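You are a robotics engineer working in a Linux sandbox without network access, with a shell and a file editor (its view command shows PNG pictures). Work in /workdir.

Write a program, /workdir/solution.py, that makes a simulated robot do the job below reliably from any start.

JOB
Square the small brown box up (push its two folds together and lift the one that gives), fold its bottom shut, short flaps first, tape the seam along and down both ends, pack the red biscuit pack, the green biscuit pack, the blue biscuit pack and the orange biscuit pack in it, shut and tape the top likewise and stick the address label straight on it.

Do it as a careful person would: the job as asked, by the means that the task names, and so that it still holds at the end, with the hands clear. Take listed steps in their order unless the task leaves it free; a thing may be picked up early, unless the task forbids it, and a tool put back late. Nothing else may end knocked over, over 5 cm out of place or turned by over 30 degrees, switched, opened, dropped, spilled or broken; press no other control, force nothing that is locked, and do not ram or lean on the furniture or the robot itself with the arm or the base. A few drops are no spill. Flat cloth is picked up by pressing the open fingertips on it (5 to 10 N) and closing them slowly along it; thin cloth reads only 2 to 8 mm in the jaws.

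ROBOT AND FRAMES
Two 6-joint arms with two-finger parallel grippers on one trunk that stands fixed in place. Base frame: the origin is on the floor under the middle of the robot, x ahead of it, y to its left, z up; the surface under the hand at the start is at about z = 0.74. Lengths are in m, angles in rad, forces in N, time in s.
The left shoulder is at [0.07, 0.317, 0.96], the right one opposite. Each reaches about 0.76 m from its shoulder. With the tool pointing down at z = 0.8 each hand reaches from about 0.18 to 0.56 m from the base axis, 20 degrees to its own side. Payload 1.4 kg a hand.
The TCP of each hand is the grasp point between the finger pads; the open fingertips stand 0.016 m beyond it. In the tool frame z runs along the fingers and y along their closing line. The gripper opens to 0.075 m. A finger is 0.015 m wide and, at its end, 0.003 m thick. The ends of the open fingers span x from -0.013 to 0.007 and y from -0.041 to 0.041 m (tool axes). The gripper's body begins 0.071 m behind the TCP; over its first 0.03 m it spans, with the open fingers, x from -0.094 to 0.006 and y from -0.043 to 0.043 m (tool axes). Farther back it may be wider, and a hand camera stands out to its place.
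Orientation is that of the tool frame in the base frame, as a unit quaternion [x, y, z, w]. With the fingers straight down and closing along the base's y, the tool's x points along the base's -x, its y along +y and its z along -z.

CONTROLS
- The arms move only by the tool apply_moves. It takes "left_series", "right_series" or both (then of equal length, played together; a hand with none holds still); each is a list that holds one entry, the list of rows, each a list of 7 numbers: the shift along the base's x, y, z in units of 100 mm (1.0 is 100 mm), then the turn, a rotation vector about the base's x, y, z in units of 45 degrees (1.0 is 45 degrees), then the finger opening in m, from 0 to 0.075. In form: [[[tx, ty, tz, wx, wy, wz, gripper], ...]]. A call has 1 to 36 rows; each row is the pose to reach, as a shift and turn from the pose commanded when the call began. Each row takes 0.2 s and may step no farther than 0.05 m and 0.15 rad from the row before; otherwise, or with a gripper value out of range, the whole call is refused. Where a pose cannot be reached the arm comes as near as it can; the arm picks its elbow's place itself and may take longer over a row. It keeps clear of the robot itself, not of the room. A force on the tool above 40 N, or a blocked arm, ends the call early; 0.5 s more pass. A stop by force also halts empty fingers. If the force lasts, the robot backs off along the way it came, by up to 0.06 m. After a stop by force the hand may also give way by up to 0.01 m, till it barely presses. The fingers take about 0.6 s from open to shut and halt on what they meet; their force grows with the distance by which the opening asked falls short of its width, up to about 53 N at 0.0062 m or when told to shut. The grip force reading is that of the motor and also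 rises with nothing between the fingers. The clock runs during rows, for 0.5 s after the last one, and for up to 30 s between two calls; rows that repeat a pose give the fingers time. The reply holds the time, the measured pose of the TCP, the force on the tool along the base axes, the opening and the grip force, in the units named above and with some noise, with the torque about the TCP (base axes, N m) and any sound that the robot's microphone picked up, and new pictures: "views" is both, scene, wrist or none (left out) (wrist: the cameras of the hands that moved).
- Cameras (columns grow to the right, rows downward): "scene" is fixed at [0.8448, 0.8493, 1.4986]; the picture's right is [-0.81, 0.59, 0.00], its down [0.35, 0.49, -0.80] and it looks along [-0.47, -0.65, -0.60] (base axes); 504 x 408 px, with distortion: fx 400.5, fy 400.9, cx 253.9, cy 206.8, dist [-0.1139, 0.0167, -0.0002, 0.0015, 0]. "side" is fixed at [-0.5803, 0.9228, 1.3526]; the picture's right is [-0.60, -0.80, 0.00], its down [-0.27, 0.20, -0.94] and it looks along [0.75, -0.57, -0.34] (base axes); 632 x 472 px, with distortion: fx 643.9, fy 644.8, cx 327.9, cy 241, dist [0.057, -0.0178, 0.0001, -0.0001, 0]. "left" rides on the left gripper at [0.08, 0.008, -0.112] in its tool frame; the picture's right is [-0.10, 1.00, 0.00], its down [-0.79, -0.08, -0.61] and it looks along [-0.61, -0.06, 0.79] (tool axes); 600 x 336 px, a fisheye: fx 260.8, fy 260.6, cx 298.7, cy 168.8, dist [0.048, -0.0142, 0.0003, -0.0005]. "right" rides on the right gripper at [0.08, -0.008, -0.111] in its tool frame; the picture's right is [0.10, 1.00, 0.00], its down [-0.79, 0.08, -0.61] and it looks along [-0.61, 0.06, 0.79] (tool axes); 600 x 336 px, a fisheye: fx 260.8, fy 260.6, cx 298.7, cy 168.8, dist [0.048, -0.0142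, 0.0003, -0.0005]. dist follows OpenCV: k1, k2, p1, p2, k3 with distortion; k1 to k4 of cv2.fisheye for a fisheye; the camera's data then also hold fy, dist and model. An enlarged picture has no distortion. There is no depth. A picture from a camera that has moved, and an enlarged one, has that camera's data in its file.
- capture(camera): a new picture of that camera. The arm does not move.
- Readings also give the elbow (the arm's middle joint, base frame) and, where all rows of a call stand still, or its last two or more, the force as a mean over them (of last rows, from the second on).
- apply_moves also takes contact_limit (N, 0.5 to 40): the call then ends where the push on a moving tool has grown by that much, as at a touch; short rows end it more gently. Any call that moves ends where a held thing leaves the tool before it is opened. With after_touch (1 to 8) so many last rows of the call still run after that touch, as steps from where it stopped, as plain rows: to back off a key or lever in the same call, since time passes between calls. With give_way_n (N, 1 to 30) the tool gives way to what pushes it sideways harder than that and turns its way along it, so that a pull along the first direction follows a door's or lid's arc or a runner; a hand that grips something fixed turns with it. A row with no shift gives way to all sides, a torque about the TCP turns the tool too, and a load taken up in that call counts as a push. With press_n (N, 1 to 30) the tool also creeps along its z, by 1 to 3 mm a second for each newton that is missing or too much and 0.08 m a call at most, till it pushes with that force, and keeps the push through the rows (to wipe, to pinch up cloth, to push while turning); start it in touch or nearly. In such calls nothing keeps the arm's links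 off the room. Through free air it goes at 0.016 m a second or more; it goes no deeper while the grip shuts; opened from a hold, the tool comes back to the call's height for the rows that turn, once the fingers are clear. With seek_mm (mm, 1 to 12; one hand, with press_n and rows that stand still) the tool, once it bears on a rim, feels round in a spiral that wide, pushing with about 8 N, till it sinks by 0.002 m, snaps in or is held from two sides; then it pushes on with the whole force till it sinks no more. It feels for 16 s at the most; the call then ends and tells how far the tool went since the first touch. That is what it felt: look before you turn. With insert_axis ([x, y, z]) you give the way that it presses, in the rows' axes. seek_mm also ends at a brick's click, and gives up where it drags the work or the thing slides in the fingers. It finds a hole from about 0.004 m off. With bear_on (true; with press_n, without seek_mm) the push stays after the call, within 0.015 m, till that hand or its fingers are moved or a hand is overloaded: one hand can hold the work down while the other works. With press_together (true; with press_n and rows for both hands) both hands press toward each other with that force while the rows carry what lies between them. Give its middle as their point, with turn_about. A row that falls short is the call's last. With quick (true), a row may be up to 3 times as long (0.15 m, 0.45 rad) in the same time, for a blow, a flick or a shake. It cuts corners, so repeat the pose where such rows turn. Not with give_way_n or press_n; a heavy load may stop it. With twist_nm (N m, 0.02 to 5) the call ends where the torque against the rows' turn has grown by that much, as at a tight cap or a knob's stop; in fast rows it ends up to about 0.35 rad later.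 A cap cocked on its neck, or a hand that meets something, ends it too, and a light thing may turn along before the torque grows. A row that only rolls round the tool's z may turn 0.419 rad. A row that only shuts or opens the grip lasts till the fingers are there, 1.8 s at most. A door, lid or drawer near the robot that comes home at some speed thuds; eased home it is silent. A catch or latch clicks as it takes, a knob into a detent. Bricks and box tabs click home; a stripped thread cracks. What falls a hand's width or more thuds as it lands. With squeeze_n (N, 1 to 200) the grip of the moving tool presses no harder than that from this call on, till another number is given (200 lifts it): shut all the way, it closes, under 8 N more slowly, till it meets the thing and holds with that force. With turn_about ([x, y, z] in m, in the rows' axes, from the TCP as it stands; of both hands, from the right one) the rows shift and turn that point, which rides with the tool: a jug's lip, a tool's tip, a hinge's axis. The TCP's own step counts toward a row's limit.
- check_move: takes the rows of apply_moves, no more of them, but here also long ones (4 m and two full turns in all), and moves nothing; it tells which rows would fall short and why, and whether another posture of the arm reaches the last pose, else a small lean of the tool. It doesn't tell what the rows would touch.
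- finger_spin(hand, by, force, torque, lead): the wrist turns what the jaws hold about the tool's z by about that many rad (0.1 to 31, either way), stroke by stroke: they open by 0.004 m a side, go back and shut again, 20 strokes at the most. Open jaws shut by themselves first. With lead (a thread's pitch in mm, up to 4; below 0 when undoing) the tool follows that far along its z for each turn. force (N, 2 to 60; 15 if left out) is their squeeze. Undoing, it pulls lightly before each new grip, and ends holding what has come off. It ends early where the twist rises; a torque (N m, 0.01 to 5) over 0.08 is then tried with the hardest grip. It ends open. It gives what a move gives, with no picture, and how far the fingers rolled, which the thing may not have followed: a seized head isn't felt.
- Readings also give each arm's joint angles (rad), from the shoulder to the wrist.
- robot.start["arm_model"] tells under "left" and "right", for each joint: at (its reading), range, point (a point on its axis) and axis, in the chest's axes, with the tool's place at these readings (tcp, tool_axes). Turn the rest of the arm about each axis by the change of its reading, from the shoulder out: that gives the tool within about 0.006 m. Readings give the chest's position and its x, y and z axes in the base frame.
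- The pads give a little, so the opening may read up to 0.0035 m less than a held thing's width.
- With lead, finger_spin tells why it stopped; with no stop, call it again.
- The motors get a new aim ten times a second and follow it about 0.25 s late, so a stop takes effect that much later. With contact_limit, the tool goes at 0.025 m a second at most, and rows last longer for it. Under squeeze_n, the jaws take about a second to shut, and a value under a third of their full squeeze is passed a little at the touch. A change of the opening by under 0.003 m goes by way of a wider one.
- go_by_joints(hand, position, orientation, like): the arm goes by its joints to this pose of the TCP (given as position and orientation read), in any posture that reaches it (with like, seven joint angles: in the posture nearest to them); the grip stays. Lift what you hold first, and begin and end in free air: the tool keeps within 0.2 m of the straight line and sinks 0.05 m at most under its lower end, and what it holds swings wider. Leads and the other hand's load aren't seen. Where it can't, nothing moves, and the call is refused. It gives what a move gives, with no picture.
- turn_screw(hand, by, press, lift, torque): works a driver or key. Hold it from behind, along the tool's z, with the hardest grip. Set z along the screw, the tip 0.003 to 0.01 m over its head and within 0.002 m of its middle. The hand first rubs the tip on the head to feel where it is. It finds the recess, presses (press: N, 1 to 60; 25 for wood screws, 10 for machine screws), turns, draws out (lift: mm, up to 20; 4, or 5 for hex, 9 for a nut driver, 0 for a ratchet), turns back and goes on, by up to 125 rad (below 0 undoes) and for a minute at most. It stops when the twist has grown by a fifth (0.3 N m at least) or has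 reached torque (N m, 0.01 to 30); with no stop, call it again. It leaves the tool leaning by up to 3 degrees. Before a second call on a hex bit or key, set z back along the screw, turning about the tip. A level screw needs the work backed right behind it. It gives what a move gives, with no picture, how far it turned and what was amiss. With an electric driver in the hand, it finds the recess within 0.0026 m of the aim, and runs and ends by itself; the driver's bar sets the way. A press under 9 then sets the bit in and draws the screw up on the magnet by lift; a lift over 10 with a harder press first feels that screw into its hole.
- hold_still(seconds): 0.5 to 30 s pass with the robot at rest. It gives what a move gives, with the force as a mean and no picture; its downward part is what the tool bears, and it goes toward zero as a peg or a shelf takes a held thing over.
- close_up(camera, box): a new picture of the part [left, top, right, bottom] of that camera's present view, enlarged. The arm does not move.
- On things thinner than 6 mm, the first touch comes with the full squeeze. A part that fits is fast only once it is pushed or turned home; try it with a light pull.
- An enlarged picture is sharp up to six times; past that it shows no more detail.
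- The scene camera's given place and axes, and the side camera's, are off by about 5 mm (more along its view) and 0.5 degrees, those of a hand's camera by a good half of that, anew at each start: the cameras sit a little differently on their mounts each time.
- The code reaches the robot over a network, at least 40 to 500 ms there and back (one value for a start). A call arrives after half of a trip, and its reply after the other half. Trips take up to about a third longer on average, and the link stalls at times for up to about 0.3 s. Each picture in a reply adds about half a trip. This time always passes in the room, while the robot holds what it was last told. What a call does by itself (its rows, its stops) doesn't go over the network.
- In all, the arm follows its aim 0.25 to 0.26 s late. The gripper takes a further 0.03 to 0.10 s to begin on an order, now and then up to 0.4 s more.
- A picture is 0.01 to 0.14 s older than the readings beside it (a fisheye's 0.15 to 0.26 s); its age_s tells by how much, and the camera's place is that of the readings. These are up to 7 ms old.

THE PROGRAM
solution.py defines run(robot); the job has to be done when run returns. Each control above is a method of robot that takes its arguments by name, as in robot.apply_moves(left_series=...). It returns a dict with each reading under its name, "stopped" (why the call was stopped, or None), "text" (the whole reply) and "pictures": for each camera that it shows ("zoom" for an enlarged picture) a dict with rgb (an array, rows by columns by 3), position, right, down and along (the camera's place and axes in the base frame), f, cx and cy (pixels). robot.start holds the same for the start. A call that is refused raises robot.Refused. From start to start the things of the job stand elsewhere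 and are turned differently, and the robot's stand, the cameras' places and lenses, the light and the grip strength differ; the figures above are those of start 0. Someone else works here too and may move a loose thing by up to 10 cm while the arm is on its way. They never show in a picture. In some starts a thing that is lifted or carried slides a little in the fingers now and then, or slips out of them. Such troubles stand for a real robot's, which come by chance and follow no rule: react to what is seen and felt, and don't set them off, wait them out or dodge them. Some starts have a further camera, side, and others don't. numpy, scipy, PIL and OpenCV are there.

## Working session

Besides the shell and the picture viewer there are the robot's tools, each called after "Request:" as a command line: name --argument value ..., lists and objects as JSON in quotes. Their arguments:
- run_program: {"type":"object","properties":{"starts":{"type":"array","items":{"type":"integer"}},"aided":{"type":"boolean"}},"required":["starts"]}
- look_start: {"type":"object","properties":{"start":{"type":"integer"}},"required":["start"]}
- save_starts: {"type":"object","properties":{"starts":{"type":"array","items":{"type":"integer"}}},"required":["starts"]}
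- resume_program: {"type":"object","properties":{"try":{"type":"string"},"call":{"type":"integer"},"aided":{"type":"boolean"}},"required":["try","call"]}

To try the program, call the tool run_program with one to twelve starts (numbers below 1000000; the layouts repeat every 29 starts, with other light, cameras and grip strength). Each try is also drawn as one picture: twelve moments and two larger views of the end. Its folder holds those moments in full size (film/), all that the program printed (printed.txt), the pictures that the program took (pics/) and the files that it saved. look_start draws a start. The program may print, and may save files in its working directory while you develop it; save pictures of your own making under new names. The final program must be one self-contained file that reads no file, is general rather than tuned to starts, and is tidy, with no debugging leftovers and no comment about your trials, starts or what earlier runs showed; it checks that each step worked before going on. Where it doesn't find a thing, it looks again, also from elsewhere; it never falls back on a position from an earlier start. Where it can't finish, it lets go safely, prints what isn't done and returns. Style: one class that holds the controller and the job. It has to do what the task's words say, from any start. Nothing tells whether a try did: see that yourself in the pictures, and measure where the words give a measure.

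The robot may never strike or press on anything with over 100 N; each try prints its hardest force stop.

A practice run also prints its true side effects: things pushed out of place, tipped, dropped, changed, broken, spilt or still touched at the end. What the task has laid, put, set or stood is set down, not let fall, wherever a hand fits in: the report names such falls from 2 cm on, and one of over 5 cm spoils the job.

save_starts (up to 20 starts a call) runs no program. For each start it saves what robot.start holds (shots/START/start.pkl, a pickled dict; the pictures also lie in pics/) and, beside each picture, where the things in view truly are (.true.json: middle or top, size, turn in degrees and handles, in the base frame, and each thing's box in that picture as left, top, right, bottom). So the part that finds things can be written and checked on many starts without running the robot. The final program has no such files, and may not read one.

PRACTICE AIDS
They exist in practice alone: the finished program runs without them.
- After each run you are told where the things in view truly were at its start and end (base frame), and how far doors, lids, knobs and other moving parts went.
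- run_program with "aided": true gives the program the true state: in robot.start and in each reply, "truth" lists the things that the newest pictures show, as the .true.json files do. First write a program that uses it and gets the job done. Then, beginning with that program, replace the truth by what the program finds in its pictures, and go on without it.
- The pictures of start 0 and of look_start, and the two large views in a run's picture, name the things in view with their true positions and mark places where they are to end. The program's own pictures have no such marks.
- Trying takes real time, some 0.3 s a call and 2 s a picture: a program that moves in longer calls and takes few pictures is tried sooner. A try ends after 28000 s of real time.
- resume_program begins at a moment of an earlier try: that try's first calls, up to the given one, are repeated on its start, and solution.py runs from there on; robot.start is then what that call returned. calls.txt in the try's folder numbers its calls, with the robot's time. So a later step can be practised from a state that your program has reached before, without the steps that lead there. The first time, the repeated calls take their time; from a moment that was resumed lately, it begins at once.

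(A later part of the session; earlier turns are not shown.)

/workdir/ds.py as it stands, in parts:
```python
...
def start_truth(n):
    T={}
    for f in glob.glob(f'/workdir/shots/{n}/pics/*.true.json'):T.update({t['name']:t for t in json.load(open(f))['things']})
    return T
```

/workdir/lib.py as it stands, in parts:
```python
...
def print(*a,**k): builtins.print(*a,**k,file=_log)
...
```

```bash
cd /workdir && cat src/40_start.py src/50_box.py src/60_flaps.py
```

```text
    # ------------------------------------------------------------------ getting ready

    def park(self):
        self.sync(self.left, np.array([0.09, 0.58, 0.99]), aim(86, 12))
        self.sync(self.right, np.array([0.25, -0.33, 1.02]), aim(-8, 15))

    def watch(self, arm):
        """The pose from which a hand's camera overlooks the middle of the table."""
        return np.array([0.28, 0.26 * arm.side, 1.0]), aim(-35 * arm.side, 25)

    def stand_back(self):
        """Lift both hands clear and take them to their watching poses."""
        for arm in self.arms:
            p, axes = arm.aim[:2]
            back = p - 0.03 * axes[:, 2]
            high = back * FLAT + max(back[2], 0.96) * UP
            self.go(arm, (back, None, None, ZERO), self.easy(arm, high, axes))
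        for arm in self.arms:
            self.swing(arm, *self.watch(arm))
            self.sync(arm, *self.watch(arm))

    def expect_box(self, at, yaw, lying=0, rack=0.0, upper=(0, 0, 0, 0), lower=0, loose=(3, 3, 3, 3), doubt=1.0):
        """The box stands on its lower flaps, or lies with its upper end towards (-1) or away from (1) the robot."""
        height = self.CARD + 0.075 * cos(rack) if lying else 0.05 if lower else 0.048 + self.FLAP
        flat = abs(rack) > 80
        spread = np.array([0.008, 0.008, 0.001, 3, 0.4, 0.4]) * [doubt, doubt, 1, doubt, 1, 1]
        self.expect("box", [*at[:2], self.TABLE + height], yaw, ry(90 * lying), spread, [rack, *upper] + [lower] * 4,
                    [0.5] * 9 if flat else [1.5 if lower else 4, *loose] + [1.5] * 4)

    def search_table(self, name, area, radius, turn):
        """Find a thing for the first time, near the pictures' area or else with all cameras."""
        if self.find(area, name, radius, turn):
            return
        for arm in self.arms:
            self.sync(arm, *self.watch(arm))
        found = self.find(self.shots((*self.fixed, "left", "right"), self.known[name][:3], 0.35), name, radius + 0.1, turn)
        self.park()
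        if not found:
            raise RuntimeError(f"cannot find the {name}")

    def survey(self):
        """Find everything on the table."""
        self.park()
        area = self.shots(["scene"], np.array([0.48, -0.35, 0.78]), 0.26)
        self.expect("gun", (0.39, -0.3, 0.777), 5)
        self.search_table("gun", area, 0.16, 46)
        x, y = self.known["gun"][:2]
        self.expect("feeder", (x + 0.14, y - 0.135, 0.823))
        self.search_table("feeder", area, 0.12, 46)
        self.expect("tape board", (x + 0.095, y - 0.055, 0.744))
        self.search_table("tape board", area, 0.1, 46)
        area = self.shots(["scene"], np.array([0.47, 0.06, 0.75]), 0.27)
        self.expect_box((0.47, 0.06), 0, -1, -88)
        self.search_table("box", area, 0.14, 180)
        area = self.shots(["scene"], np.array([0.47, 0.46, 0.77]), 0.24)
        for name in self.PACKS:
            self.expect(name, (0.47, 0.46, 0.767))
            self.search_table(name, area, 0.2, 90)
        self.expect("pack board", [*np.mean([self.known[name][:2] for name in self.PACKS], 0), 0.744])
        self.search_table("pack board", area, 0.05, 90)

    def calibrate(self):
        """Look at the things from several postures, which tells the errors of arms and cameras."""
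        for arm in self.arms:
            good = 0
            for q in self.CALIBRATION:
                self.swing(arm, *self.forward(arm, np.array(q) * DEG, self.known)[:2])
                good += self.fit(self.shots([arm.name]), list(self.things), self.SURE) > self.SURE
            self.swing(arm, *self.watch(arm))
            if good < 3:
                raise RuntimeError(f"cannot calibrate the {arm.name} arm")
        right = self.outline(self.solids("tape board", self.known))[0][:, 1].max()
        left = self.outline(self.solids("pack board", self.known))[0][:, 1].min()
        self.corridor = right, left
        self.spot = np.array([0.43, np.clip(0.03, right + 0.19, max(left - 0.2, right + 0.19)), 0])

    # ------------------------------------------------------------------ squaring and turning the box

    def drag(self, top, shift, turn, tilt, forward, depth, push):
        """Move the box over the table with a fingertip of each hand on its top."""
        def way(arm, share, height, force=0):
            spoke = rz(turn * (share - 0.5)) @ EY * 0.088 * arm.side
            axes = rz(turn * (share - 0.5) * (0.5 if forward else 1)) @ inward(arm, tilt, forward)
            along = unit(shift + np.cross(turn * DEG * UP, spoke))
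            return *by_tip(axes, top + share * shift + spoke + height * UP), 0, force * (push[0] * along - push[1] * UP)

        self.both(lambda arm: way(arm, 0, 0.04))
        self.both(lambda arm: way(arm, 0, -depth), step=0.012)
        self.both(lambda arm: [way(arm, share, -depth, 1) for share in np.linspace(0, 1, 7)], step=0.012, turn=2.9)
        self.both(lambda arm: way(arm, 1, 0.05))

    def slide(self):
        """Bring the flat blank between the boards, with the fold that gives to the right."""
        right, left = self.corridor
        goal = np.array([self.known["tape board"][0] - 0.1,
                         right + 0.186 + np.clip((left - right - 0.372) / 2 + 0.005, 0.04, 0.055), 0])
        for _ in range(10):
            self.come_to("box", ("scene", "left", "right"), lambda: self.both(lambda arm: (
                *by_tip(inward(arm, 15), self.known["box"][:3] + [-0.03, 0.11 * arm.side, 0.09]), 0)))
            middle, yaw = self.known["box"][:3] * FLAT, wrap(self.known["box"][3])
            if abs(yaw) < 4 and norm(goal - middle) < 0.012:
                return
            turn = -np.clip(yaw, -50, 50)
            shift = goal - middle + EY * (abs(yaw + turn) > 10) * ((left + right) / 2 - goal[1])
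            self.drag(middle + 0.752 * UP, shift, turn, 15, 0, 0.008, (3, 1))
            self.expect_box(middle + shift, yaw + turn, -1, -88)
        raise RuntimeError("the blank does not slide into place")

    def square(self):
        """Push the folds together, lift the one that gives, and fold it past square so that it stays there."""
        left, right, yaw = self.left, self.right, self.known["box"][3]
        frame = rz(yaw)
        out, middle = -frame[:, 1], self.known["box"][:3] * FLAT + self.TABLE * UP
        stop, stop_axes = by_tip(frame @ inward(left, 25), middle - 0.199 * out)
        cradle, axes = by_tip(frame @ inward(right, 15), middle + 0.196 * out + 0.011 * UP, -0.0075)
        self.move((stop + 0.05 * UP, stop_axes, 0), (cradle + 0.05 * UP, axes, 0.015))
        self.move([(stop + 0.015 * UP,), (stop - 0.008 * UP,)], [(cradle + 0.015 * UP,), (cradle - 0.016 * UP,)],
                  step=0.008)
        self.go(right, (right.aim[0] - 0.03 * out,), step=0.008)
        for arm, force in ((left, 3 * out - 5 * UP), (right, -5 * out - 3 * UP)):
            arm.aim = (self.pose(arm)[0], *arm.aim[1:3], force)
            arm.course = self.inverse(arm, *arm.aim[:2])[0]
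        self.move((None, None, None, 10 * out - 6 * UP), (None, None, None, -10 * out - 3 * UP), hold=1)
        stop, pivot = self.pose(left)[0], self.pose(right)[0] - 0.15 * out - 0.005 * UP
        self.go(right, (right.aim[0] + 0.025 * UP, None, None, -10 * out), step=0.006)
        for force in (15, 19, 22, 25, 28):
            self.move((None, None, None, force * out - 6 * UP), (None, None, None, -force * out), hold=1)
            if self.opened((stop + pivot + 0.15 * out) / 2, yaw):
                break
        else:
            self.move((None, None, None, 8 * out - 6 * UP), (pivot + 0.15 * out, None, None, -8 * out), step=0.006)
            raise RuntimeError("the fold does not give")

        def fold(angle, force):
            tilt = np.interp(angle, [20, 88, 150], [15, 40, 50])
            return pivot + 0.15 * (cos(angle) * out + sin(angle) * UP), frame @ inward(right, tilt), None, force

        steps = [(20, 10, 0), (30, 6, 0), (45, 3.5, 0.5), (60, 2.5, 1.5), (75, 2, 3), (88, 2, 4)]
        self.move([(None, None, None, min(push, 4) * out - 4 * UP) for _, push, _ in steps],
                  [fold(angle, -push * out - down * UP) for angle, push, down in steps], step=0.01)
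        self.go(left, (stop + 0.02 * (UP - out), None, None, ZERO), (stop - 0.12 * out + 0.1 * UP,),
                (stop - 0.17 * out + 0.17 * UP,), step=0.015)
        over = 148
        self.go(right, *[fold(angle, -(over - angle) / 30 * (out + UP) - 2.5 * UP) for angle in np.linspace(88, over, 8)],
                *[fold(angle, -2 * UP) for angle in np.linspace(over, 88, 8)], step=0.012)
        top = right.aim[0]
        self.go(right, (top + 0.02 * UP + 0.01 * out, None, None, ZERO), (top + 0.04 * UP + 0.08 * out,), step=0.012)
        self.expect_box(pivot - 0.11 * out, yaw, -1)
        self.see("box")
        if abs(self.known["box"][6]) > 12:
            raise RuntimeError("the box does not stay square")

    def opened(self, middle, yaw):
        """Whether the pushed blank's layers have parted."""
        self.expect("box", [*middle[:2], 0.758], yaw, ry(-90), (0.004, 0.004, 0.004, 1, 1, 2),
                    [-84] + [0] * 8, [4] + [0.5] * 8)
        return self.glance("box") and self.known["box"][6] > -83

    def tip(self, lying, x, ahead, low=0.0, **state):
        """Pinch both ends off centre and lift, so that the side facing the robot turns up."""
        def way(arm, point, yaw, forward, gap, force=0.0, lift=0.0):
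            axes = rz(arm.side * max(arm.side * yaw, -3)) @ inward(arm, 55, forward)
            out = arm.side * rz(yaw)[:, 1]
            return *by_tip(axes, point + (0.1135 + gap) * out, -0.003 * arm.side), 0, lift * UP - force * out

        def pinch():
            return self.known["box"][:3] - ahead * rz(self.known["box"][3])[:, 0] - low * UP, self.known["box"][3]

        self.come_to("box", ("scene", "left", "right"), lambda: self.both(
            lambda arm: way(arm, pinch()[0] + 0.1 * UP, pinch()[1], 20, 0.05)))
        (start, yaw), middle, rack = pinch(), *self.known["box"][[2, 6]]
        self.expect_box((x + low, self.spot[1]), 0, lying, rack, **state)
        end = np.array([x, self.spot[1], self.known["box"][2] + ahead])
        height = self.TABLE + np.hypot(end[2] - self.TABLE, middle - self.TABLE) + 0.015
        up = (start + rz(yaw)[:, 0] * (x - start[0])) * FLAT + height * UP
        self.both(lambda arm: way(arm, start, yaw, 50, 0.02))
        self.both(lambda arm: [way(arm, start, yaw, 50, -0.003, force) for force in (0, 3)], step=0.006)
        self.both(lambda arm: [way(arm, start + (up - start) * [share, share, sin(90 * share)], yaw, 50 - 55 * share,
                                   -0.003, 3, 0.5) for share in (0.25, 0.5, 0.75, 1)], step=0.01, hold=2)
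        self.both(lambda arm: [way(arm, up + share * (end - up) * FLAT, yaw * (1 - share), -5, -0.003, 3, 0.5)
                               for share in (0.33, 0.67, 1)], step=0.008, turn=2.3, hold=2)
        self.both(lambda arm: [way(arm, end, 0, -5, gap, force) for gap, force in ((-0.003, 3), (-0.003, 0), (0.04, 0))],
                  step=0.008)
        self.see("box")

    def stand_up(self):
        """Stand the lying tube on its top flaps."""
        self.tip(0, 0.43, 0.035)

    def turn_back(self):
        """Turn the shut box until its seam runs across."""
        for _ in range(5):
            middle, yaw = self.known["box"][:3], self.known["box"][3]
            shift = (self.spot - middle) * FLAT
            if abs(yaw) < 7 and norm(shift) < 0.03:
                return
            turn = -np.clip(1.2 * yaw, -70, 70)
            self.drag(middle + 0.05 * UP, shift, turn, 25, 20, 0.002, (1, 1.5))
            self.expect_box(middle + 0.8 * shift, yaw + 0.7 * turn, upper=[90] * 4, loose=[1] * 4, doubt=2.5)
            self.see("box")
        raise RuntimeError("the box does not turn")

    def lay_down(self):
        self.tip(1, 0.43, 0.055, 0.015, upper=[90] * 4, loose=[1] * 4)

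    def set_upright(self):
        self.tip(0, 0.4, 0.05, lower=90)

    # ------------------------------------------------------------------ shutting the flaps

    def take_frame(self):
        """The middle of the standing box's rim, and its axes: x away from the robot, y along the seam."""
        self.rim, self.frame = self.known["box"][:3] + 0.048 * UP, rz(self.known["box"][3])

    def at_short(self, arm, angle, force=0.0):
        """A fingertip on the outside of a short flap."""
        out = arm.side * self.frame[:, 1]
        along, normal = UP * cos(angle) - out * sin(angle), out * cos(angle) + UP * sin(angle)
        axes = self.frame @ inward(arm, np.interp(angle, [0, 90, 140], [50, 25, 5]), 8 * (arm.side < 0))
        tip = self.rim - self.CARD * UP + 0.11 * out - 0.025 * self.frame[:, 0] + 0.045 * along + 0.006 * normal
        return *by_tip(axes, tip), 0, -force * normal

    def at_far(self, angle, grip=0.0, force=ZERO, radius=0.05, y=0.086):
        """The left hand's pinch on the side of the far long flap."""
        flap = self.frame @ ry(-angle)
        tip = self.rim + self.frame @ [0.075, y, 0] + flap @ [self.CARD / 2, 0, radius]
        return *by_tip(flap @ aim(-90, 69), tip, 0, 0.008), grip, force

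    def at_near(self, angle, force=0.0, up=0.0):
        """The right fingertips on the outside of the near long flap."""
        flap = self.frame @ ry(angle)
        tip = self.rim + self.frame @ [-0.075, 0, up] + flap @ [-self.CARD - 0.002 * cos(angle), 0, 0.06]
        return *by_tip(self.frame @ aim(30, np.interp(angle, [0, 90], [60, 50])), tip), 0, force * flap[:, 0]

    def astride(self, angle, force=0.0, up=0.0, y=0.04, tilt=55):
        """The open left hand with one finger on the far long flap and, once that is flat, one on the near."""
        flap = self.frame @ ry(-angle)
        tip = self.rim + self.frame @ [0.0765, y, up] + flap @ [self.CARD, 0, 0.055]
        return *by_tip(self.frame @ aim(-90, tilt), tip, 0.024), 0.045, -force * flap[:, 0]

    def see_flaps(self, upper, loose, wide=False):
        """Look at the standing box, whose upper flaps should be at these angles."""
        self.expect_box(self.rim, heading(self.frame[:, 0]), 0, 0, upper, self.lower, loose)
        found = self.see("box") if wide else self.glance("box")
        self.take_frame()
        return found

    def fold_shorts(self):
        """Fold both short flaps well past flat, so that they spring back less."""
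        def ready():
            self.take_frame()
            self.both(lambda arm: (*self.easy(arm, self.at_short(arm, -25)[0] + 0.06 * UP, self.at_short(arm, -25)[1]), 0))

        self.lower = 90 if self.known["box"][2] < 0.82 else 0
        self.come_to("box", ("scene", "left", "right"), ready)
        self.take_frame()
        over = 130 if self.lower else 135
        self.both(lambda arm: self.at_short(arm, -25))
        self.both(lambda arm: [self.at_short(arm, angle, 1.5) for angle in np.linspace(-25, over, 15)], step=0.008, hold=2)
        self.both(lambda arm: [self.at_short(arm, angle) for angle in np.linspace(over, 60, 8)], step=0.008)
        side = self.frame[:, 1]
        self.move((self.left.aim[0] + 0.08 * UP + 0.07 * side, self.frame @ inward(self.left, 50, 20)),
                  (self.right.aim[0] + 0.08 * UP - 0.02 * side, self.frame @ inward(self.right, 45, 15)))
        self.see_flaps((0, 67, 0, 67), (3, 8, 3, 8), True)
        if min(self.known["box"][[8, 10]]) < 45:
            raise RuntimeError("the short flaps do not stay folded")

    def tow(self, x, yaw, angle):
        """Move and turn the box by its pinched far flap."""
        rim, start, way = self.rim, heading(self.frame[:, 0]), []
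        for share in np.linspace(0, 1, 5):
            self.rim = rim + share * ([x, self.spot[1] - 0.01, 0] - rim) * FLAT
            self.frame = rz(start + share * (yaw - start))
            way.append(self.at_far(angle))
        self.go(self.left, *way, step=0.012, turn=3.4)

    def fold_longs(self):
        """Fold the long flaps over the short ones, and end with the left hand holding both down."""
        left, right = self.left, self.right
        self.move([self.at_far(15, 0.045, radius=0.09, y=0.16), self.at_far(0, 0.045, radius=0.07, y=0.15)],
                  (self.rim + [-0.06, -0.2, 0.12], aim(10, 30)))
        self.go(left, self.at_far(0, 0.045), step=0.01)
        self.go(left, self.at_far(0), hold=4, squeeze_n=30)
        if not 0.001 < self.width(left) < 0.008:
            raise RuntimeError("missed the far flap")
        self.tow(0.41, 28, 0)
        self.see_flaps((0, 67, 0, 67), (3, 8, 3, 8))
        away = self.frame[:, 0]
        p, axes = by_tip(self.frame @ aim(-85, -33.5), self.rim + self.frame @ [-0.025, 0.055, 0])
        above = [(p + 0.06 * UP, rot(-6 * self.frame[:, 1]) @ axes, 0, ZERO),
                 (p + 0.11 * UP - 0.01 * away, rot(-18 * self.frame[:, 1]) @ axes, 0)]
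        self.go(right, *above[::-1])
        self.go(right, (p - 0.006 * UP, axes, 0, -2 * UP), step=0.01)
        self.go(left, *[self.at_far(angle, 0, -3 * UP) for angle in (0, 15, 30, 43)], step=0.008, turn=3.4)
        self.go(right, *above, (self.rim + [-0.02, -0.17, 0.13], aim(60, 50)), step=0.015)
        self.go(left, *[self.at_far(angle, 0, -3 * UP) for angle in (55, 63)], step=0.008, turn=3.4)
        self.tow(0.44, 56, 63)
        self.see_flaps((60, 87, 0, 87), (6, 4, 3, 4))
        away, angles = self.frame[:, 0], (0, 10, 20, 30, 45, 60, 75, 90)
        self.go(right, self.at_near(-25, up=0.04), self.at_near(-20), step=0.015)
        self.move([self.at_far(63, 0, -3 * UP - 5 * cos(angle) * (angle > 0) * away) for angle in angles],
                  [self.at_near(angle, 6 * (angle > 0)) for angle in angles], step=0.008)
        self.go(right, (None, None, None, -9 * UP))
        self.go(left, self.at_far(55), self.at_far(40), *[self.at_far(38, 0.03)] * 3,
                self.at_far(38, 0.03, radius=0.08, y=0.14), step=0.01)
        self.go(left, self.astride(25, up=0.05, y=0.1), step=0.012)
        self.see_flaps((32, 90, 88, 90), (8, 2, 4, 2))
        if self.known["box"][9] < 78:
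            raise RuntimeError("the near flap is not down")
        self.go(left, self.astride(25, up=0.04), self.astride(25), step=0.012)
        self.go(left, *[self.astride(*step) for step in ((36, 1), (48, 2), (60, 3.5), (75, 5), (90, 6), (90, 11))],
                step=0.008)
        self.go(right, (right.aim[0] + 0.04 * UP - 0.03 * away, None, None, ZERO),
                (self.rim + [-0.02, -0.22, 0.08], aim(60, 45)))
        self.go(left, self.astride(90, 11, tilt=28), self.astride(90, 20, tilt=28))
        if not self.see_flaps([88] * 4, (4, 2, 4, 2)) or min(self.known["box"][[7, 9]]) < 80:
            raise RuntimeError("the long flaps are not flat")
```

```bash
cd /workdir && cat src/70_tape.py src/80_pack.py src/90_run.py; cat dev.py mock.py; cat ds.py; cat v.sh
```

```text
    # ------------------------------------------------------------------ taping

    def grab_gun(self, reverse):
        """Take the lying gun by its handle; the reversed grip is the one to tape with."""
        right = self.right
        right.grasp = (np.array([0.04, 0, -0.006]), aim(180, -12)) if reverse else (
            np.array([0.035, 0, -0.006]), aim(0, 15))

        def above():
            p, axes = self.carrying(right, *self.placed("gun"))
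            self.swing(right, *self.easy(right, p + 0.07 * UP, axes), 0.055)

        self.come_to("gun", ("scene", "right"), above)
        p, axes = self.carrying(right, *self.placed("gun"))
        self.go(right, (p + 0.04 * UP, axes), (p,), step=0.015, hold=1)
        self.go(right, (None, None, 0), hold=4, squeeze_n=200)
        if not 0.017 < self.width(right) < 0.03:
            raise RuntimeError("missed the gun's handle")
        self.grasped(right, "gun", 4, np.array([0.1175, 0.0255, 0]))

    def put_gun(self, place, yaw):
        """Set the gun down on its side, from just over that place."""
        right = self.right
        self.go(right, *[self.carrying(right, place + height * UP, rz(yaw)) for height in (0.03, 0)], step=0.015)
        self.let_go(right, 0.055)
        self.go(right, self.easy(right, right.aim[0] + 0.08 * UP, right.aim[1]))
        self.expect("gun", place, yaw)
        self.see("gun", ("scene", "right"))

    def shift_gun(self, place, yaw):
        self.grab_gun(False)
        right, (start, frame) = self.right, self.placed("gun")
        self.gun_home = self.gun_home or (start, heading(frame[:, 0]))
        turn = wrap(yaw - heading(frame[:, 0]))
        self.go(right, *[self.carrying(right, start + share * (place - start) + 0.035 * UP, rz(share * turn) @ frame)
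                         for share in (0, 0.33, 0.67, 1)], step=0.015)
        self.check_grasp(right, "gun", ("scene", "right"))
        self.put_gun(place, yaw)

    def gun_stand(self):
        """Where the gun lies between the seams: across the arm, so that both grips reach it."""
        place = self.known["tape board"][:3] * FLAT + [-0.095, -0.073, 0.777]
        return place, np.clip(heading(place - [0.06, -0.3, 0]) + 97, 62, 85)

    def turn_gun(self):
        self.shift_gun(*self.gun_stand())

    def return_gun(self):
        self.shift_gun(*self.gun_home)

    def gun_upright(self, place, steep, yaw):
        """The tool pose that puts the roller at place, with the handle's axis that steep."""
        return self.carrying(self.right, place, rz(yaw) @ ry(steep) @ rx(90), self.ROLLER)

    def fetch_gun(self):
        right = self.right
        self.grab_gun(True)
        self.go(right, self.easy(right, right.aim[0] + 0.1 * UP, right.aim[1]), step=0.015)
        self.check_grasp(right, "gun", ("scene", "right"))
        self.swing(right, *self.gun_upright(np.array([0.5, self.spot[1] - 0.26, 0.9]), 75, -45), turn=4.6, step=0.025)
        self.check_grasp(right, "gun", ("scene", "right"))

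    def roller(self):
        """The roller's middle: how far along the seam from its start, how high over the rim, how far aside."""
        x, y, z = (self.carried(self.right, self.ROLLER)[0] - self.rim) @ self.frame
        return np.array([y + 0.1135, z, x])

    def roll(self, along, height, steep, force=(0, 0), free=(1, 1, 1), close=1.0, tries=1):
        """Move the roller, and learn from how it misses along the free directions."""
        right, seam = self.right, self.frame[:, 1]
        for _ in range(tries):
            t, z, x = self.miss + [along, height, 0]
            p, axes = self.gun_upright(self.rim + self.frame @ [x, t - 0.1135, z], steep, heading(-seam))
            self.go(right, (p, axes, 0, force[0] * seam + force[1] * UP), step=0.006, turn=2.9)
            error = ([along, height, 0] - self.roller()) * free
            self.miss = self.miss + 0.7 * error
            if np.abs(error).max() < close:
                break
        return self.roller()

    def step_aside(self):
        """Take the left hand off the seam and hold the box at its far edge."""
        away, seam = self.frame[:, 0], self.frame[:, 1]
        p, axes = by_tip(self.frame @ ry(40) @ aim(-90, 17), self.rim + 0.058 * away + 0.002 * UP)
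        self.go(self.left, (None, self.frame @ aim(-90, 38), None, ZERO), (self.left.aim[0] + 0.04 * UP + 0.03 * seam,),
                (p + 0.04 * UP + 0.03 * seam + 0.02 * away, axes, 0))
        self.go(self.left, (p + 0.02 * UP,), (p,), (p, axes, 0, -10 * UP), step=0.012)

    def tape_seam(self):
        """Roll the tape up one end, along the seam and down the other end, and cut it there."""
        right, wall, top = self.right, (0, 1, 1), (1, 0, 1)
        self.go(right, self.gun_upright(self.rim + self.frame @ [0, -0.175, 0.01], 87, heading(-self.frame[:, 1])))
        self.check_grasp(right, "gun", ("scene", "left", "right"))
        right.lever, self.miss = right.grasp[1].T @ (self.ROLLER - right.grasp[0]), ZERO
        self.roll(-0.035, -0.044, 87, close=0.004, tries=4)
        self.roll(-0.014, -0.046, 87, free=wall)
        start = self.roll(-0.012, -0.046, 87, (1.5, 0), wall, 0.004, 4)[0]
        for height in (-0.04, -0.028, -0.016, -0.006):
            self.roll(start, height, 87, (5, 0), wall)
        self.roll(start, -0.002, 87, free=wall)
        self.roll(start - 0.004, 0.024, 87, close=0.006, tries=2)
        self.roll(start + 0.024, 0.024, 85, close=0.005, tries=3)
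        self.roll(start + 0.025, 0.016, 85, free=top)
        level = self.roll(start + 0.026, 0.014, 85, (0, -1.5), top)[1]
        for along in (0.035, 0.05):
            self.roll(start + along, level, 85, (0, -5), top)
        self.roll(start + 0.052, level, 85, (0, -8), (0, 0, 1))
        self.step_aside()
        for along, steep in ((0.08, 80), (0.11, 75), (0.15, 60), (0.19, 45), (0.215, 37), (0.228, 37)):
            self.roll(start + along, level, steep, (0, -5), top)
        self.roll(start + 0.23, level, 37, free=top)
        end = start + 0.251
        self.roll(end + 0.008, level + 0.003, 37, close=0.006, tries=2)
        self.roll(end + 0.006, -0.008, 37, close=0.005, tries=3)
        self.roll(end, -0.009, 37, free=wall)
        end = self.roll(end - 0.002, -0.01, 37, (-1.5, 0), wall)[0]
        for height in (-0.02, -0.032, -0.042):
            self.roll(end, height, 37, (-5, 0), wall)
        for steep in (47, 55, 63):
            self.roll(end, -0.044, steep, (-4.5, 0), wall)
            if "snap" in self.reply["text"]:
                break
        self.roll(end, -0.044, steep, free=ZERO)
        self.roll(0.28, -0.042, steep, free=ZERO)

    def leave_gun(self):
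        """Lift both hands off the box and lay the gun on its stand."""
        left, right, (place, yaw) = self.left, self.right, self.gun_stand()
        self.go(right, self.gun_upright(self.rim + self.frame @ [0, 0.157, 0.045], 67, heading(-self.frame[:, 1])),
                self.gun_upright(np.array([0.46, self.spot[1] - 0.23, 0.95]), 75, -45))
        self.go(left, (left.aim[0] + 0.05 * UP + 0.03 * self.frame[:, 0], None, None, ZERO))
        self.swing(right, *self.carrying(right, place + 0.1 * UP, rz(yaw)), turn=4.6, step=0.025)
        self.check_grasp(right, "gun", ("scene", "right"))
        self.put_gun(place, yaw)
        self.swing(left, *self.watch(left))
        self.swing(right, *self.watch(right))
        self.see_flaps([88] * 4, (6, 2, 6, 2), True)
        if min(self.known["box"][[7, 9]]) < 78:
            raise RuntimeError("the tape does not hold the flaps")

    # ------------------------------------------------------------------ packing

    def pack(self, name, far, side):
        """Set a pack on the box's floor, in the far or near row, at the left (1) or right (-1) end."""
        left = self.left
        left.grasp = (np.array([0, -0.041, 0.018]), aim(-90, -6)) if side > 0 else (
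            np.array([0, 0.039, 0.018]), aim(-90, 3))

        def grip():
            middle, frame = self.placed(name)
            return max((self.carrying(left, middle, rz(turn) @ frame) for turn in (0, 180)),
                       key=lambda pose: self.inverse(left, *pose)[1])

        self.come_to(name, ("left",), lambda: self.swing(
            left, *self.easy(left, grip()[0] + 0.1 * UP, grip()[1]), 0.072))
        p, axes = grip()
        if (axes[:, 0] @ self.placed(name)[1][:, 1]) < 0:
            self.things[name] = rz(180)
        self.go(left, self.easy(left, p + 0.04 * UP, axes), (p, axes), step=0.015, hold=1)
        self.go(left, (None, None, 0), hold=5, squeeze_n=25)
        if not 0.043 < self.width(left) < 0.056:
            raise RuntimeError(f"missed the {name} pack")
        self.grasped(left, name, 0.9)
        self.go(left, self.easy(left, p + 0.04 * UP, axes), self.easy(left, p * FLAT + 0.98 * UP, axes))
        lean = -15 if far else 3

        def at(x, y, z, lean=lean):
            return self.easy(left, *self.carrying(left, self.rim * FLAT + self.frame @ [x, y, z], self.frame @ ry(lean)))

        def above():
            self.take_frame()
            self.swing(left, *at(0, y_in, 0.97, 0))

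        x, y, y_in = 0.035 if far else -0.021, 0.056 if side > 0 else -0.052, 0.045 if side > 0 else -0.042
        self.come_to("box", ("scene", "right"), above)
        self.take_frame()
        self.check_grasp(left, name, ("left",))
        self.go(left, at(0, y_in, 0.92, 0), at(0.4 * x, y_in, 0.85), at(x, y_in, 0.82), at(x, y, 0.8), step=0.015)
        self.go(left, at(x, y, 0.749 + 0.019 * cos(lean) + 0.025 * abs(sin(lean))), step=0.01, hold=1)
        self.let_go(left, 0.059)
        self.go(left, at(x, y - 0.004 * side, 0.81), at(0.3 * x, y_in, 0.87, lean / 2), at(0, y_in, 0.95, 0), step=0.015)
        self.expect(name, self.rim * FLAT + self.frame @ [x, y, 0.766], heading(self.frame[:, 0]),
                    spread=(0.006, 0.004, 0.003, 4, 3, 3))
        if not self.glance(name, ("scene", "left")) or self.known[name][2] > 0.775:
            raise RuntimeError(f"the {name} pack does not lie flat in the box")

    def fill(self):
        self.swing(self.right, *self.watch(self.right))
        for name, far, side in zip(self.PACKS, (True, True, False, False), (1, -1, 1, -1)):
            self.pack(name, far, side)

    # ------------------------------------------------------------------ the label

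    @staticmethod
    def level(tip, yaw, pitch=28):
        """The right hand on its side, with its fingers over and under a level edge."""
        z, x = rz(yaw) @ ry(pitch) @ EX, -rz(yaw) @ EY
        return tip - 0.016 * z - 0.002 * x, np.column_stack([x, np.cross(z, x), z])

    def take_label(self):
        """Pinch the label's free end and peel it off the feeder."""
        right = self.right

        def at(ahead, up, pitch=28):
            middle, frame = self.placed("feeder")
            return self.level(middle + frame @ [ahead - 0.047, 0, up - 0.001], self.known["feeder"][3], pitch)

        self.swing(right, *at(-0.04, 0.07), 0.034)
        self.come_to("feeder", ("right",), lambda: self.go(right, at(-0.04, 0.03), at(-0.03, 0.005)))
        self.go(right, at(-0.012, 0), at(0, 0), step=0.008, hold=1)
        self.go(right, (None, None, 0), hold=5, squeeze_n=20)
        if self.width(right) > 0.002:
            self.go(right, (None, None, 0.034), hold=2)
            raise RuntimeError("the fingers met the feeder")
        self.go(right, at(0, 0.015), step=0.005)
        self.go(right, at(0.005, 0.05), at(0.015, 0.09), step=0.008)
        self.go(right, at(0.015, 0.15, 15), step=0.012)

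    def stick_label(self):
        """Set the label's free end on the box and lower the rest, along the seam and beside it."""
        right = self.right

        def at(angle, up=0.0, back=0.0):
            ahead = -self.frame[:, 1]
            end = self.rim + self.frame @ [-0.028, -0.057, self.CARD]
            tip = end + 0.102 * (sin(angle) * UP - cos(angle) * ahead) + up * UP - back * ahead
            return self.level(tip, heading(ahead))

        def above():
            self.take_frame()
            self.swing(right, *at(41, 0.04), turn=4.6, step=0.025)

        self.come_to("box", ("scene", "left"), above)
        self.take_frame()
        self.go(right, at(41, 0.02), at(41), *[at(angle) for angle in (30, 20, 10, 2)], step=0.006)
        self.go(right, (*at(2, 0.005), 0.01), hold=2)
        self.go(right, at(2, 0.006, 0.015), at(2, 0.008, 0.04), step=0.005)
        self.go(right, at(2, 0.06, 0.05))
        self.expect("label", self.rim + self.frame @ [-0.028, 0, 0.003], heading(self.frame[:, 1]),
                    spread=(0.008, 0.008, 0.002, 4, 1, 1))
        if not self.glance("label", radius=0.04):
            raise RuntimeError("the label is not on the box")

    def press_label(self):
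        """Press the label on with the fingertips, and take the hands away."""
        right, (middle, frame) = self.right, self.placed("label")
        axes = rz(heading(-self.frame[:, 1])) @ aim(0, 12)
        for along in (-0.04, 0, 0.04):
            p = by_tip(axes, middle + along * frame[:, 0])[0]
            self.go(right, (p + 0.02 * UP, axes, 0.04))
            self.go(right, (p,), (p, None, None, -5 * UP), step=0.008, hold=2)
            self.go(right, (p + 0.02 * UP, None, None, ZERO))
        self.stand_back()

    # ------------------------------------------------------------------ the job

    def steps(self):
        shut = [self.fold_shorts, self.fold_longs, self.fetch_gun, self.tape_seam, self.leave_gun]
        return [self.survey, self.calibrate, self.slide, self.square, self.stand_up, self.turn_gun, *shut,
                self.turn_back, self.lay_down, self.set_upright, self.fill, *shut,
                self.return_gun, self.take_label, self.stick_label, self.press_label]

"""development wrapper: log, truth, saved pictures"""
import sys,os,pickle,builtins,json,time
sys.path.insert(0,'/workdir')
import numpy as np,cv2
from packer import *
np.set_printoptions(precision=3,suppress=True,linewidth=200)
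def log(*a):
    with open('log.txt','a') as f:builtins.print(*a,file=f)
def pack_shot(sh):
    d={k:v for k,v in sh.items() if k not in('rgb','work')};d['png']=cv2.imencode('.png',sh['rgb'])[1];return d
def unpack_shot(d):
    d=dict(d);d['rgb']=cv2.imdecode(d.pop('png'),1);return d
def records(f):
    with open(f,'rb') as f:
        while True:
            try:yield pickle.load(f)
            except EOFError:return
class Dev(Packer):
    n=0
    def __init__(s,robot):
        s.T={t['name']:t for t in robot.start.get('truth') or []};super().__init__(robot)
    def call(s,control,**k):
        r=super().call(control,**k);s.n+=1
        if r.get('truth'):s.T.update({t['name']:dict(t,n=s.n) for t in r['truth']})
        extra=[l for l in r['text'].split('\n') if l and not l.startswith(('time','left_','right_','chest','left joints','right joints','stops so far'))]
        if extra and control not in('capture','close_up'):log(f'  [{s.n}] TEXT',extra)
        return r
    def picture(s,*a,**k):
        sh=super().picture(*a,**k);sh['n']=s.n
        with open('shots.pkl','ab') as f:pickle.dump((pack_shot(sh),s.T),f)
        return sh
"""dry run of solution.py: perfect tracking, frozen truth.  usage: mock.py start"""
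import sys,os,pickle,json,runpy,numpy as np,shutil
sys.path.insert(0,'/workdir')
from kin import *
class Mock:
    class Refused(Exception):pass
    def __init__(s,n):
        s.start=pickle.load(open(f'/workdir/shots/{n}/start.pkl','rb'));s.truth={}
        for c in ('scene','side','left','right'):
            f=f'/workdir/shots/{n}/pics/000_{c}.true.json'
            if os.path.exists(f): s.truth.update({t['name']:t for t in json.load(open(f))['things']})
        s.truth.setdefault('red tape gun',{'name':'red tape gun','centre':[0.454,-0.273,0.777],'yaw':5,'handles':[[0.362,-0.298,0.777]]})
        s.start['truth']=list(s.truth.values());s.t=0
        s.cmd={h:(np.array(s.start[h+'_position']),Rot.from_quat(s.start[h+'_orientation']).as_matrix()) for h in SIDE};s.w={h:.075 for h in SIDE}
    def mock_set(s,b):
        s.cmd=dict(b.cmd);s.truth.update(b.T)
    def rep(s,pics=()):
        r=dict(time=s.t,stopped=None,text='time',truth=list(s.truth.values()),pictures={})
        for h in SIDE:
            p,R=s.cmd[h];r.update({h+'_position':p.tolist(),h+'_orientation':Rot.from_matrix(R).as_quat().tolist(),h+'_contact_force':[0,0,0],h+'_ft_torque':[0,0,0],h+'_width':s.w[h],h+'_finger_force':0,h+'_joint angles':np.insert(ik(h,p,R)[0],2,0).tolist()})
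        for c in pics:r['pictures'][c]=s.start['pictures'].get(c,s.start['pictures']['scene'])
        return r
    def apply_moves(s,left_series=None,right_series=None,views=None,**k):
        for h,ser in (('left',left_series),('right',right_series)):
            if ser:
                c,C=s.cmd[h];a=np.array(ser[0]);assert 1<=len(a)<=36
                s.cmd[h]=(c+a[-1,:3]/10,rv(a[-1,3:6]*np.pi/4)@C);s.w[h]=a[-1,6];n=len(a)
        s.t+=.2*n+.5
        return s.rep({'both':('scene','left','right'),'scene':('scene',),'wrist':('left','right')}.get(views,()))
    def go_by_joints(s,hand,position,orientation,**k): s.cmd[hand]=(np.array(position),Rot.from_quat(orientation).as_matrix());return s.rep()
    def capture(s,camera): return s.rep([camera])
    def close_up(s,camera,box): return s.rep(['zoom'])
    def hold_still(s,seconds): s.t+=seconds;return s.rep()
shutil.rmtree('/tmp/mock',ignore_errors=True);os.makedirs('/tmp/mock');os.chdir('/tmp/mock')
m=Mock(int(sys.argv[1]));runpy.run_path('/workdir/'+(sys.argv[2] if len(sys.argv)>2 else 'solution.py'))['run'](m)
L=open('log.txt').read().split('\n')
for i,l in enumerate(L):
    if '!!' in l:print(l,'| before:',next((x[:40] for x in L[i+1:] if '!!' not in x),''))
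print('mock ok, time',round(m.t))
from dev import *
import glob
def dataset(run):
    return [(unpack_shot(a),T) for a,T in records(f'/workdir/runs/{run}/shots.pkl')]
def mont(ims,cols,w,path='/workdir/pics/a.png'):
    ims=[cv2.resize(im,(w,int(w*im.shape[0]/im.shape[1])),interpolation=cv2.INTER_AREA if im.shape[1]>w else cv2.INTER_CUBIC) for im in ims]
    h=max(i.shape[0] for i in ims);ims=[np.pad(i,((0,h-i.shape[0]),(0,0),(0,0))) for i in ims]
    ims+=[np.zeros_like(ims[0])]*(-len(ims)%cols)
    cv2.imwrite(path,np.vstack([np.hstack(ims[i:i+cols]) for i in range(0,len(ims),cols)])[...,::-1])
class FakeRobot:
    def __init__(s,n): s.start=pickle.load(open(f'/workdir/shots/{n}/start.pkl','rb'))
def truth_known(T):
    """my parameters from the truth of a flat start"""
    K={}
    f=np.array(T['small brown box']['centre']);b=np.array(T['small brown box back wall']['centre']);v=b-f
    K['box']=[*(f+b)[:2]/2,.7462,T['small brown box']['yaw']+90+(180 if abs(wrap(heading(v)-T['small brown box']['yaw']))>90 else 0),-90,0,-88]+[0]*8
    for c in Packer.PACKS:t=T[c+' biscuit pack'];K[c]=[*t['centre'],wrap(t['yaw']-90,180),0,0]
    t=T['pack board'];K['pack board']=[*t['centre'],wrap(t['yaw'],180),0,0]
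    t=T['tape board'];K['tape board']=[*t['centre'],wrap(t['yaw']+90,180),0,0]
    t=T['address label'];K['feeder']=[*t['centre'],wrap(t['yaw']+90,180),0,0]
    t=T['red tape gun'];H=np.array(t['handles'][0]);K['gun']=[*H,heading(t['centre']-H)-10.3,0,0]
    return {k:np.array(v,float) for k,v in K.items()}
def overlay(s,shot,names,k=1,shade=True):
    im=shot['rgb'].copy();s.edges(shot)
    if shade:im[shot['work']['clear']==0]=(im[shot['work']['clear']==0]*.6+[0,0,80]).astype(np.uint8)
    im=cv2.resize(im,None,fx=k,fy=k,interpolation=cv2.INTER_CUBIC);eye=s.camera(shot)[0]
    u=s.pixels(shot,{n:s.in_sight(n,eye) for n in names},s.known)[0]
    for p in u:
        if abs(p).max()<3000:cv2.circle(im,tuple(np.round(((p+.5)*k-.5)*16).astype(int).tolist()),12,(0,255,255),-1,cv2.LINE_AA,4)
    return im

def start_truth(n):
    T={}
    for f in glob.glob(f'/workdir/shots/{n}/pics/*.true.json'):T.update({t['name']:t for t in json.load(open(f))['things']})
    return T
#!/bin/bash
r=$(ls -d /workdir/runs/* | tail -1); echo $r
cat $r/log.txt 2>/dev/null | cut -c1-260; tail -5 $r/printed.txt
rm -f /workdir/pics/a.png
f=$(ls $r/pics/*${1}*.png 2>/dev/null| tail -${4:-12}); [ -n "$f" ] && python3 /workdir/mont.py /workdir/pics/a.png ${2:-4} ${3:-420} $f
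```

```bash
cd /workdir && python3 -c "
from ds import *
T=start_truth(3)
for k,t in T.items():print(k,{a:(np.round(b,3).tolist() if not isinstance(b,(str,dict)) else b) for a,b in t.items() if a not in('name','box')})
" | cut -c1-250; ls runs | tail -8; ls runs/055*; head -5 runs/055*/calls.txt; tail -3 runs/055*/calls.txt; cat solution.py | head -40; grep -n "def resume" -A14 lib.py
```

```text
small brown box {'centre': [0.419, 0.136, 0.742], 'size': [0.22, 0.096, 0.004], 'yaw': -91.0, 'tilt': 0, 'foot_top_z': [0.74, 0.743]}
red biscuit pack {'centre': [0.389, 0.399, 0.767], 'size': [0.098, 0.05, 0.038], 'yaw': 106.0, 'tilt': 0, 'foot_top_z': [0.748, 0.786]}
small brown box inside {'top': [0.376, 0.136, 0.818], 'size': [0.208, 0.138], 'yaw': -91.0}
green biscuit pack {'centre': [0.478, 0.433, 0.767], 'size': [0.098, 0.05, 0.038], 'yaw': 109.0, 'tilt': 0, 'foot_top_z': [0.748, 0.786]}
blue biscuit pack {'centre': [0.338, 0.533, 0.767], 'size': [0.098, 0.05, 0.038], 'yaw': 112.0, 'tilt': 0, 'foot_top_z': [0.748, 0.786]}
orange biscuit pack {'centre': [0.427, 0.567, 0.767], 'size': [0.098, 0.05, 0.038], 'yaw': 115.0, 'tilt': 0, 'foot_top_z': [0.748, 0.786]}
address label {'centre': [0.5, -0.435, 0.823], 'size': [0.076, 0.114, 0.0], 'yaw': -90.0, 'tilt': 0, 'foot_top_z': [0.822, 0.824]}
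small brown box back bottom flap {'centre': [0.331, -0.014, 0.751], 'handles': [[0.301, -0.049, 0.751]], 'moves': 'turns', 'axis': [-0.01, -1.0, 0.0], 'pivot': [0.369, -0.014, 0.751], 'now': 0.0, 'shut_open': [90.0, 0.0]}
small brown box front bottom flap {'centre': [0.332, 0.136, 0.742], 'handles': [[0.303, 0.172, 0.742]], 'moves': 'turns', 'axis': [0.01, 1.0, 0.0], 'pivot': [0.37, 0.136, 0.742], 'now': 0.1, 'shut_open': [90.0, 0.0]}
small brown box left bottom flap {'centre': [0.336, 0.171, 0.748], 'handles': [[0.306, 0.148, 0.749]], 'moves': 'turns', 'axis': [-0.01, -1.0, 0.03], 'pivot': [0.375, 0.171, 0.748], 'now': 0.0, 'shut_open': [90.0, 0.0]}
small brown box back wall {'centre': [0.417, -0.014, 0.751], 'moves': 'turns', 'axis': [-1.0, 0.01, 0.0], 'pivot': [0.416, -0.124, 0.749], 'now': 178.0, 'shut_open': [90.0, 0.0]}
small brown box left wall {'centre': [0.419, 0.171, 0.748], 'moves': 'turns', 'axis': [-1.0, 0.01, 0.0], 'pivot': [0.418, 0.096, 0.749], 'now': 2.0, 'shut_open': [90.0, 0.0]}
small brown box back top flap {'centre': [0.504, -0.015, 0.751], 'handles': [[0.533, -0.015, 0.751]], 'moves': 'turns', 'axis': [0.01, 1.0, 0.0], 'pivot': [0.465, -0.015, 0.751], 'now': 0.0, 'shut_open': [90.0, 0.0]}
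small brown box front top flap {'centre': [0.505, 0.135, 0.742], 'handles': [[0.535, 0.135, 0.742]], 'moves': 'turns', 'axis': [-0.01, -1.0, 0.0], 'pivot': [0.467, 0.135, 0.742], 'now': 0.1, 'shut_open': [90.0, 0.0]}
small brown box left top flap {'centre': [0.501, 0.17, 0.748], 'handles': [[0.531, 0.17, 0.748]], 'moves': 'turns', 'axis': [0.01, 1.0, -0.03], 'pivot': [0.463, 0.17, 0.748], 'now': 0.0, 'shut_open': [90.0, 0.0]}
pack board {'centre': [0.408, 0.483, 0.744], 'size': [0.2, 0.28, 0.008], 'yaw': 21.0, 'tilt': 0, 'foot_top_z': [0.74, 0.748]}
053_start3
054_start3
055_start3
056_start0
056_start10
056_start3
056_start7
056_start9
calls.txt
film
film.png
joints.jsonl
log.txt
pics
printed.txt
solution.py
states.pkl
1 1.3 s go_by_joints
2 2.8 s go_by_joints
3 3.0 s capture
4 5.3 s apply_moves
5 6.7 s apply_moves
559 787.6 s close_up
560 788.9 s apply_moves
561 789.0 s close_up
import sys
sys.path.insert(0,'/workdir')
from dev import *
def run(robot):
    s=Dev(robot);rng=np.random.default_rng(int(robot.start['pictures']['scene']['f']*100))
    park={'left':(np.array([.09,.58,.99]),aim(86,12)),'right':(np.array([.27,-.47,.99]),aim(-30,12))}
    for a in s.arms:s.sync(a,*park[a.name])
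    s.picture('scene')
    for c in s.fixed:
        for P,r in(([.45,.05,.75],.27),([.47,.47,.77],.22),([.47,-.35,.79],.22)):s.picture(c,np.array(P),r)
    for a in s.arms:
        sh=s.picture(a.name);Q=[]
        def safe(q):
            B=s.body(a,q,.075);return (B[:,2]-B[:,3]).min()>.845 and (B[:,0]+B[:,3]).max()<.64 and (np.maximum(B[:-30,0]-.15,B[:-30,2]-.89)-B[:-30,3]).min()>0 and (a.side*B[:,1]).min()>-.2
        while len(Q)<20:
            p=rng.uniform([.22,-.08,.87],[.52,.45,1.1])*[1,a.side,1];R=aim(rng.uniform(-180,180),rng.uniform(0,60))@rz(rng.uniform(-180,180))
            q,m=s.inverse(a,p,R)
            if m<.12 or not safe(q):continue
            cam=(p+R@sh['mount'][0],R@sh['mount'][1]);T=np.array([.46,.06,.75]) if len(Q)%4 else np.array([.47,.4*a.side,.79]);u=s.project(sh,cam,T)
            if 160<u[0]<440 and 50<u[1]<160 and norm(cam[0]-T)<.45:Q.append(q)
        while Q:
            q0=s.inverse(a,*a.aim[:2])[0];Q.sort(key=lambda q:abs(q-q0).max())
            i=next((i for i,q in enumerate(Q) if all(safe(x) for x in np.linspace(q0,q,8))),None)
            if i is None:break
            s.swing(a,*s.forward(a,Q.pop(i))[:2],hold=2);s.picture(a.name);p,R=s.pose(a);log(a.name,(p-a.aim[0])*1000,turn_of(R@a.aim[1].T))
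        s.sync(a,*park[a.name])
39:    def resume(s,run,n):
40-        import pickle
41-        with open(f'/workdir/runs/{run}/states.pkl','rb') as f:
42-            while True:
43-                d=pickle.load(f)
44-                if d.get('n')==n:break
45-        d.pop('fake',None);s.__dict__.update(d)
46-        if type(s.r).__name__=='Mock':s.r.mock_set(s)
47-    def read(s,h): return np.array(s.last[h+'_position']),Rot.from_quat(s.last[h+'_orientation']).as_matrix()
48-    def q(s,h): return np.delete(s.last[h+'_joint angles'],2)
49-    def pose(s,h): return fk(h,s.q(h)+s.off[h])
50-    def show(s,tag='',hands=HANDS):
51-        L=s.last
52-        for h in hands:
53-            p,R=s.pose(h);c,C=s.des[h]
```

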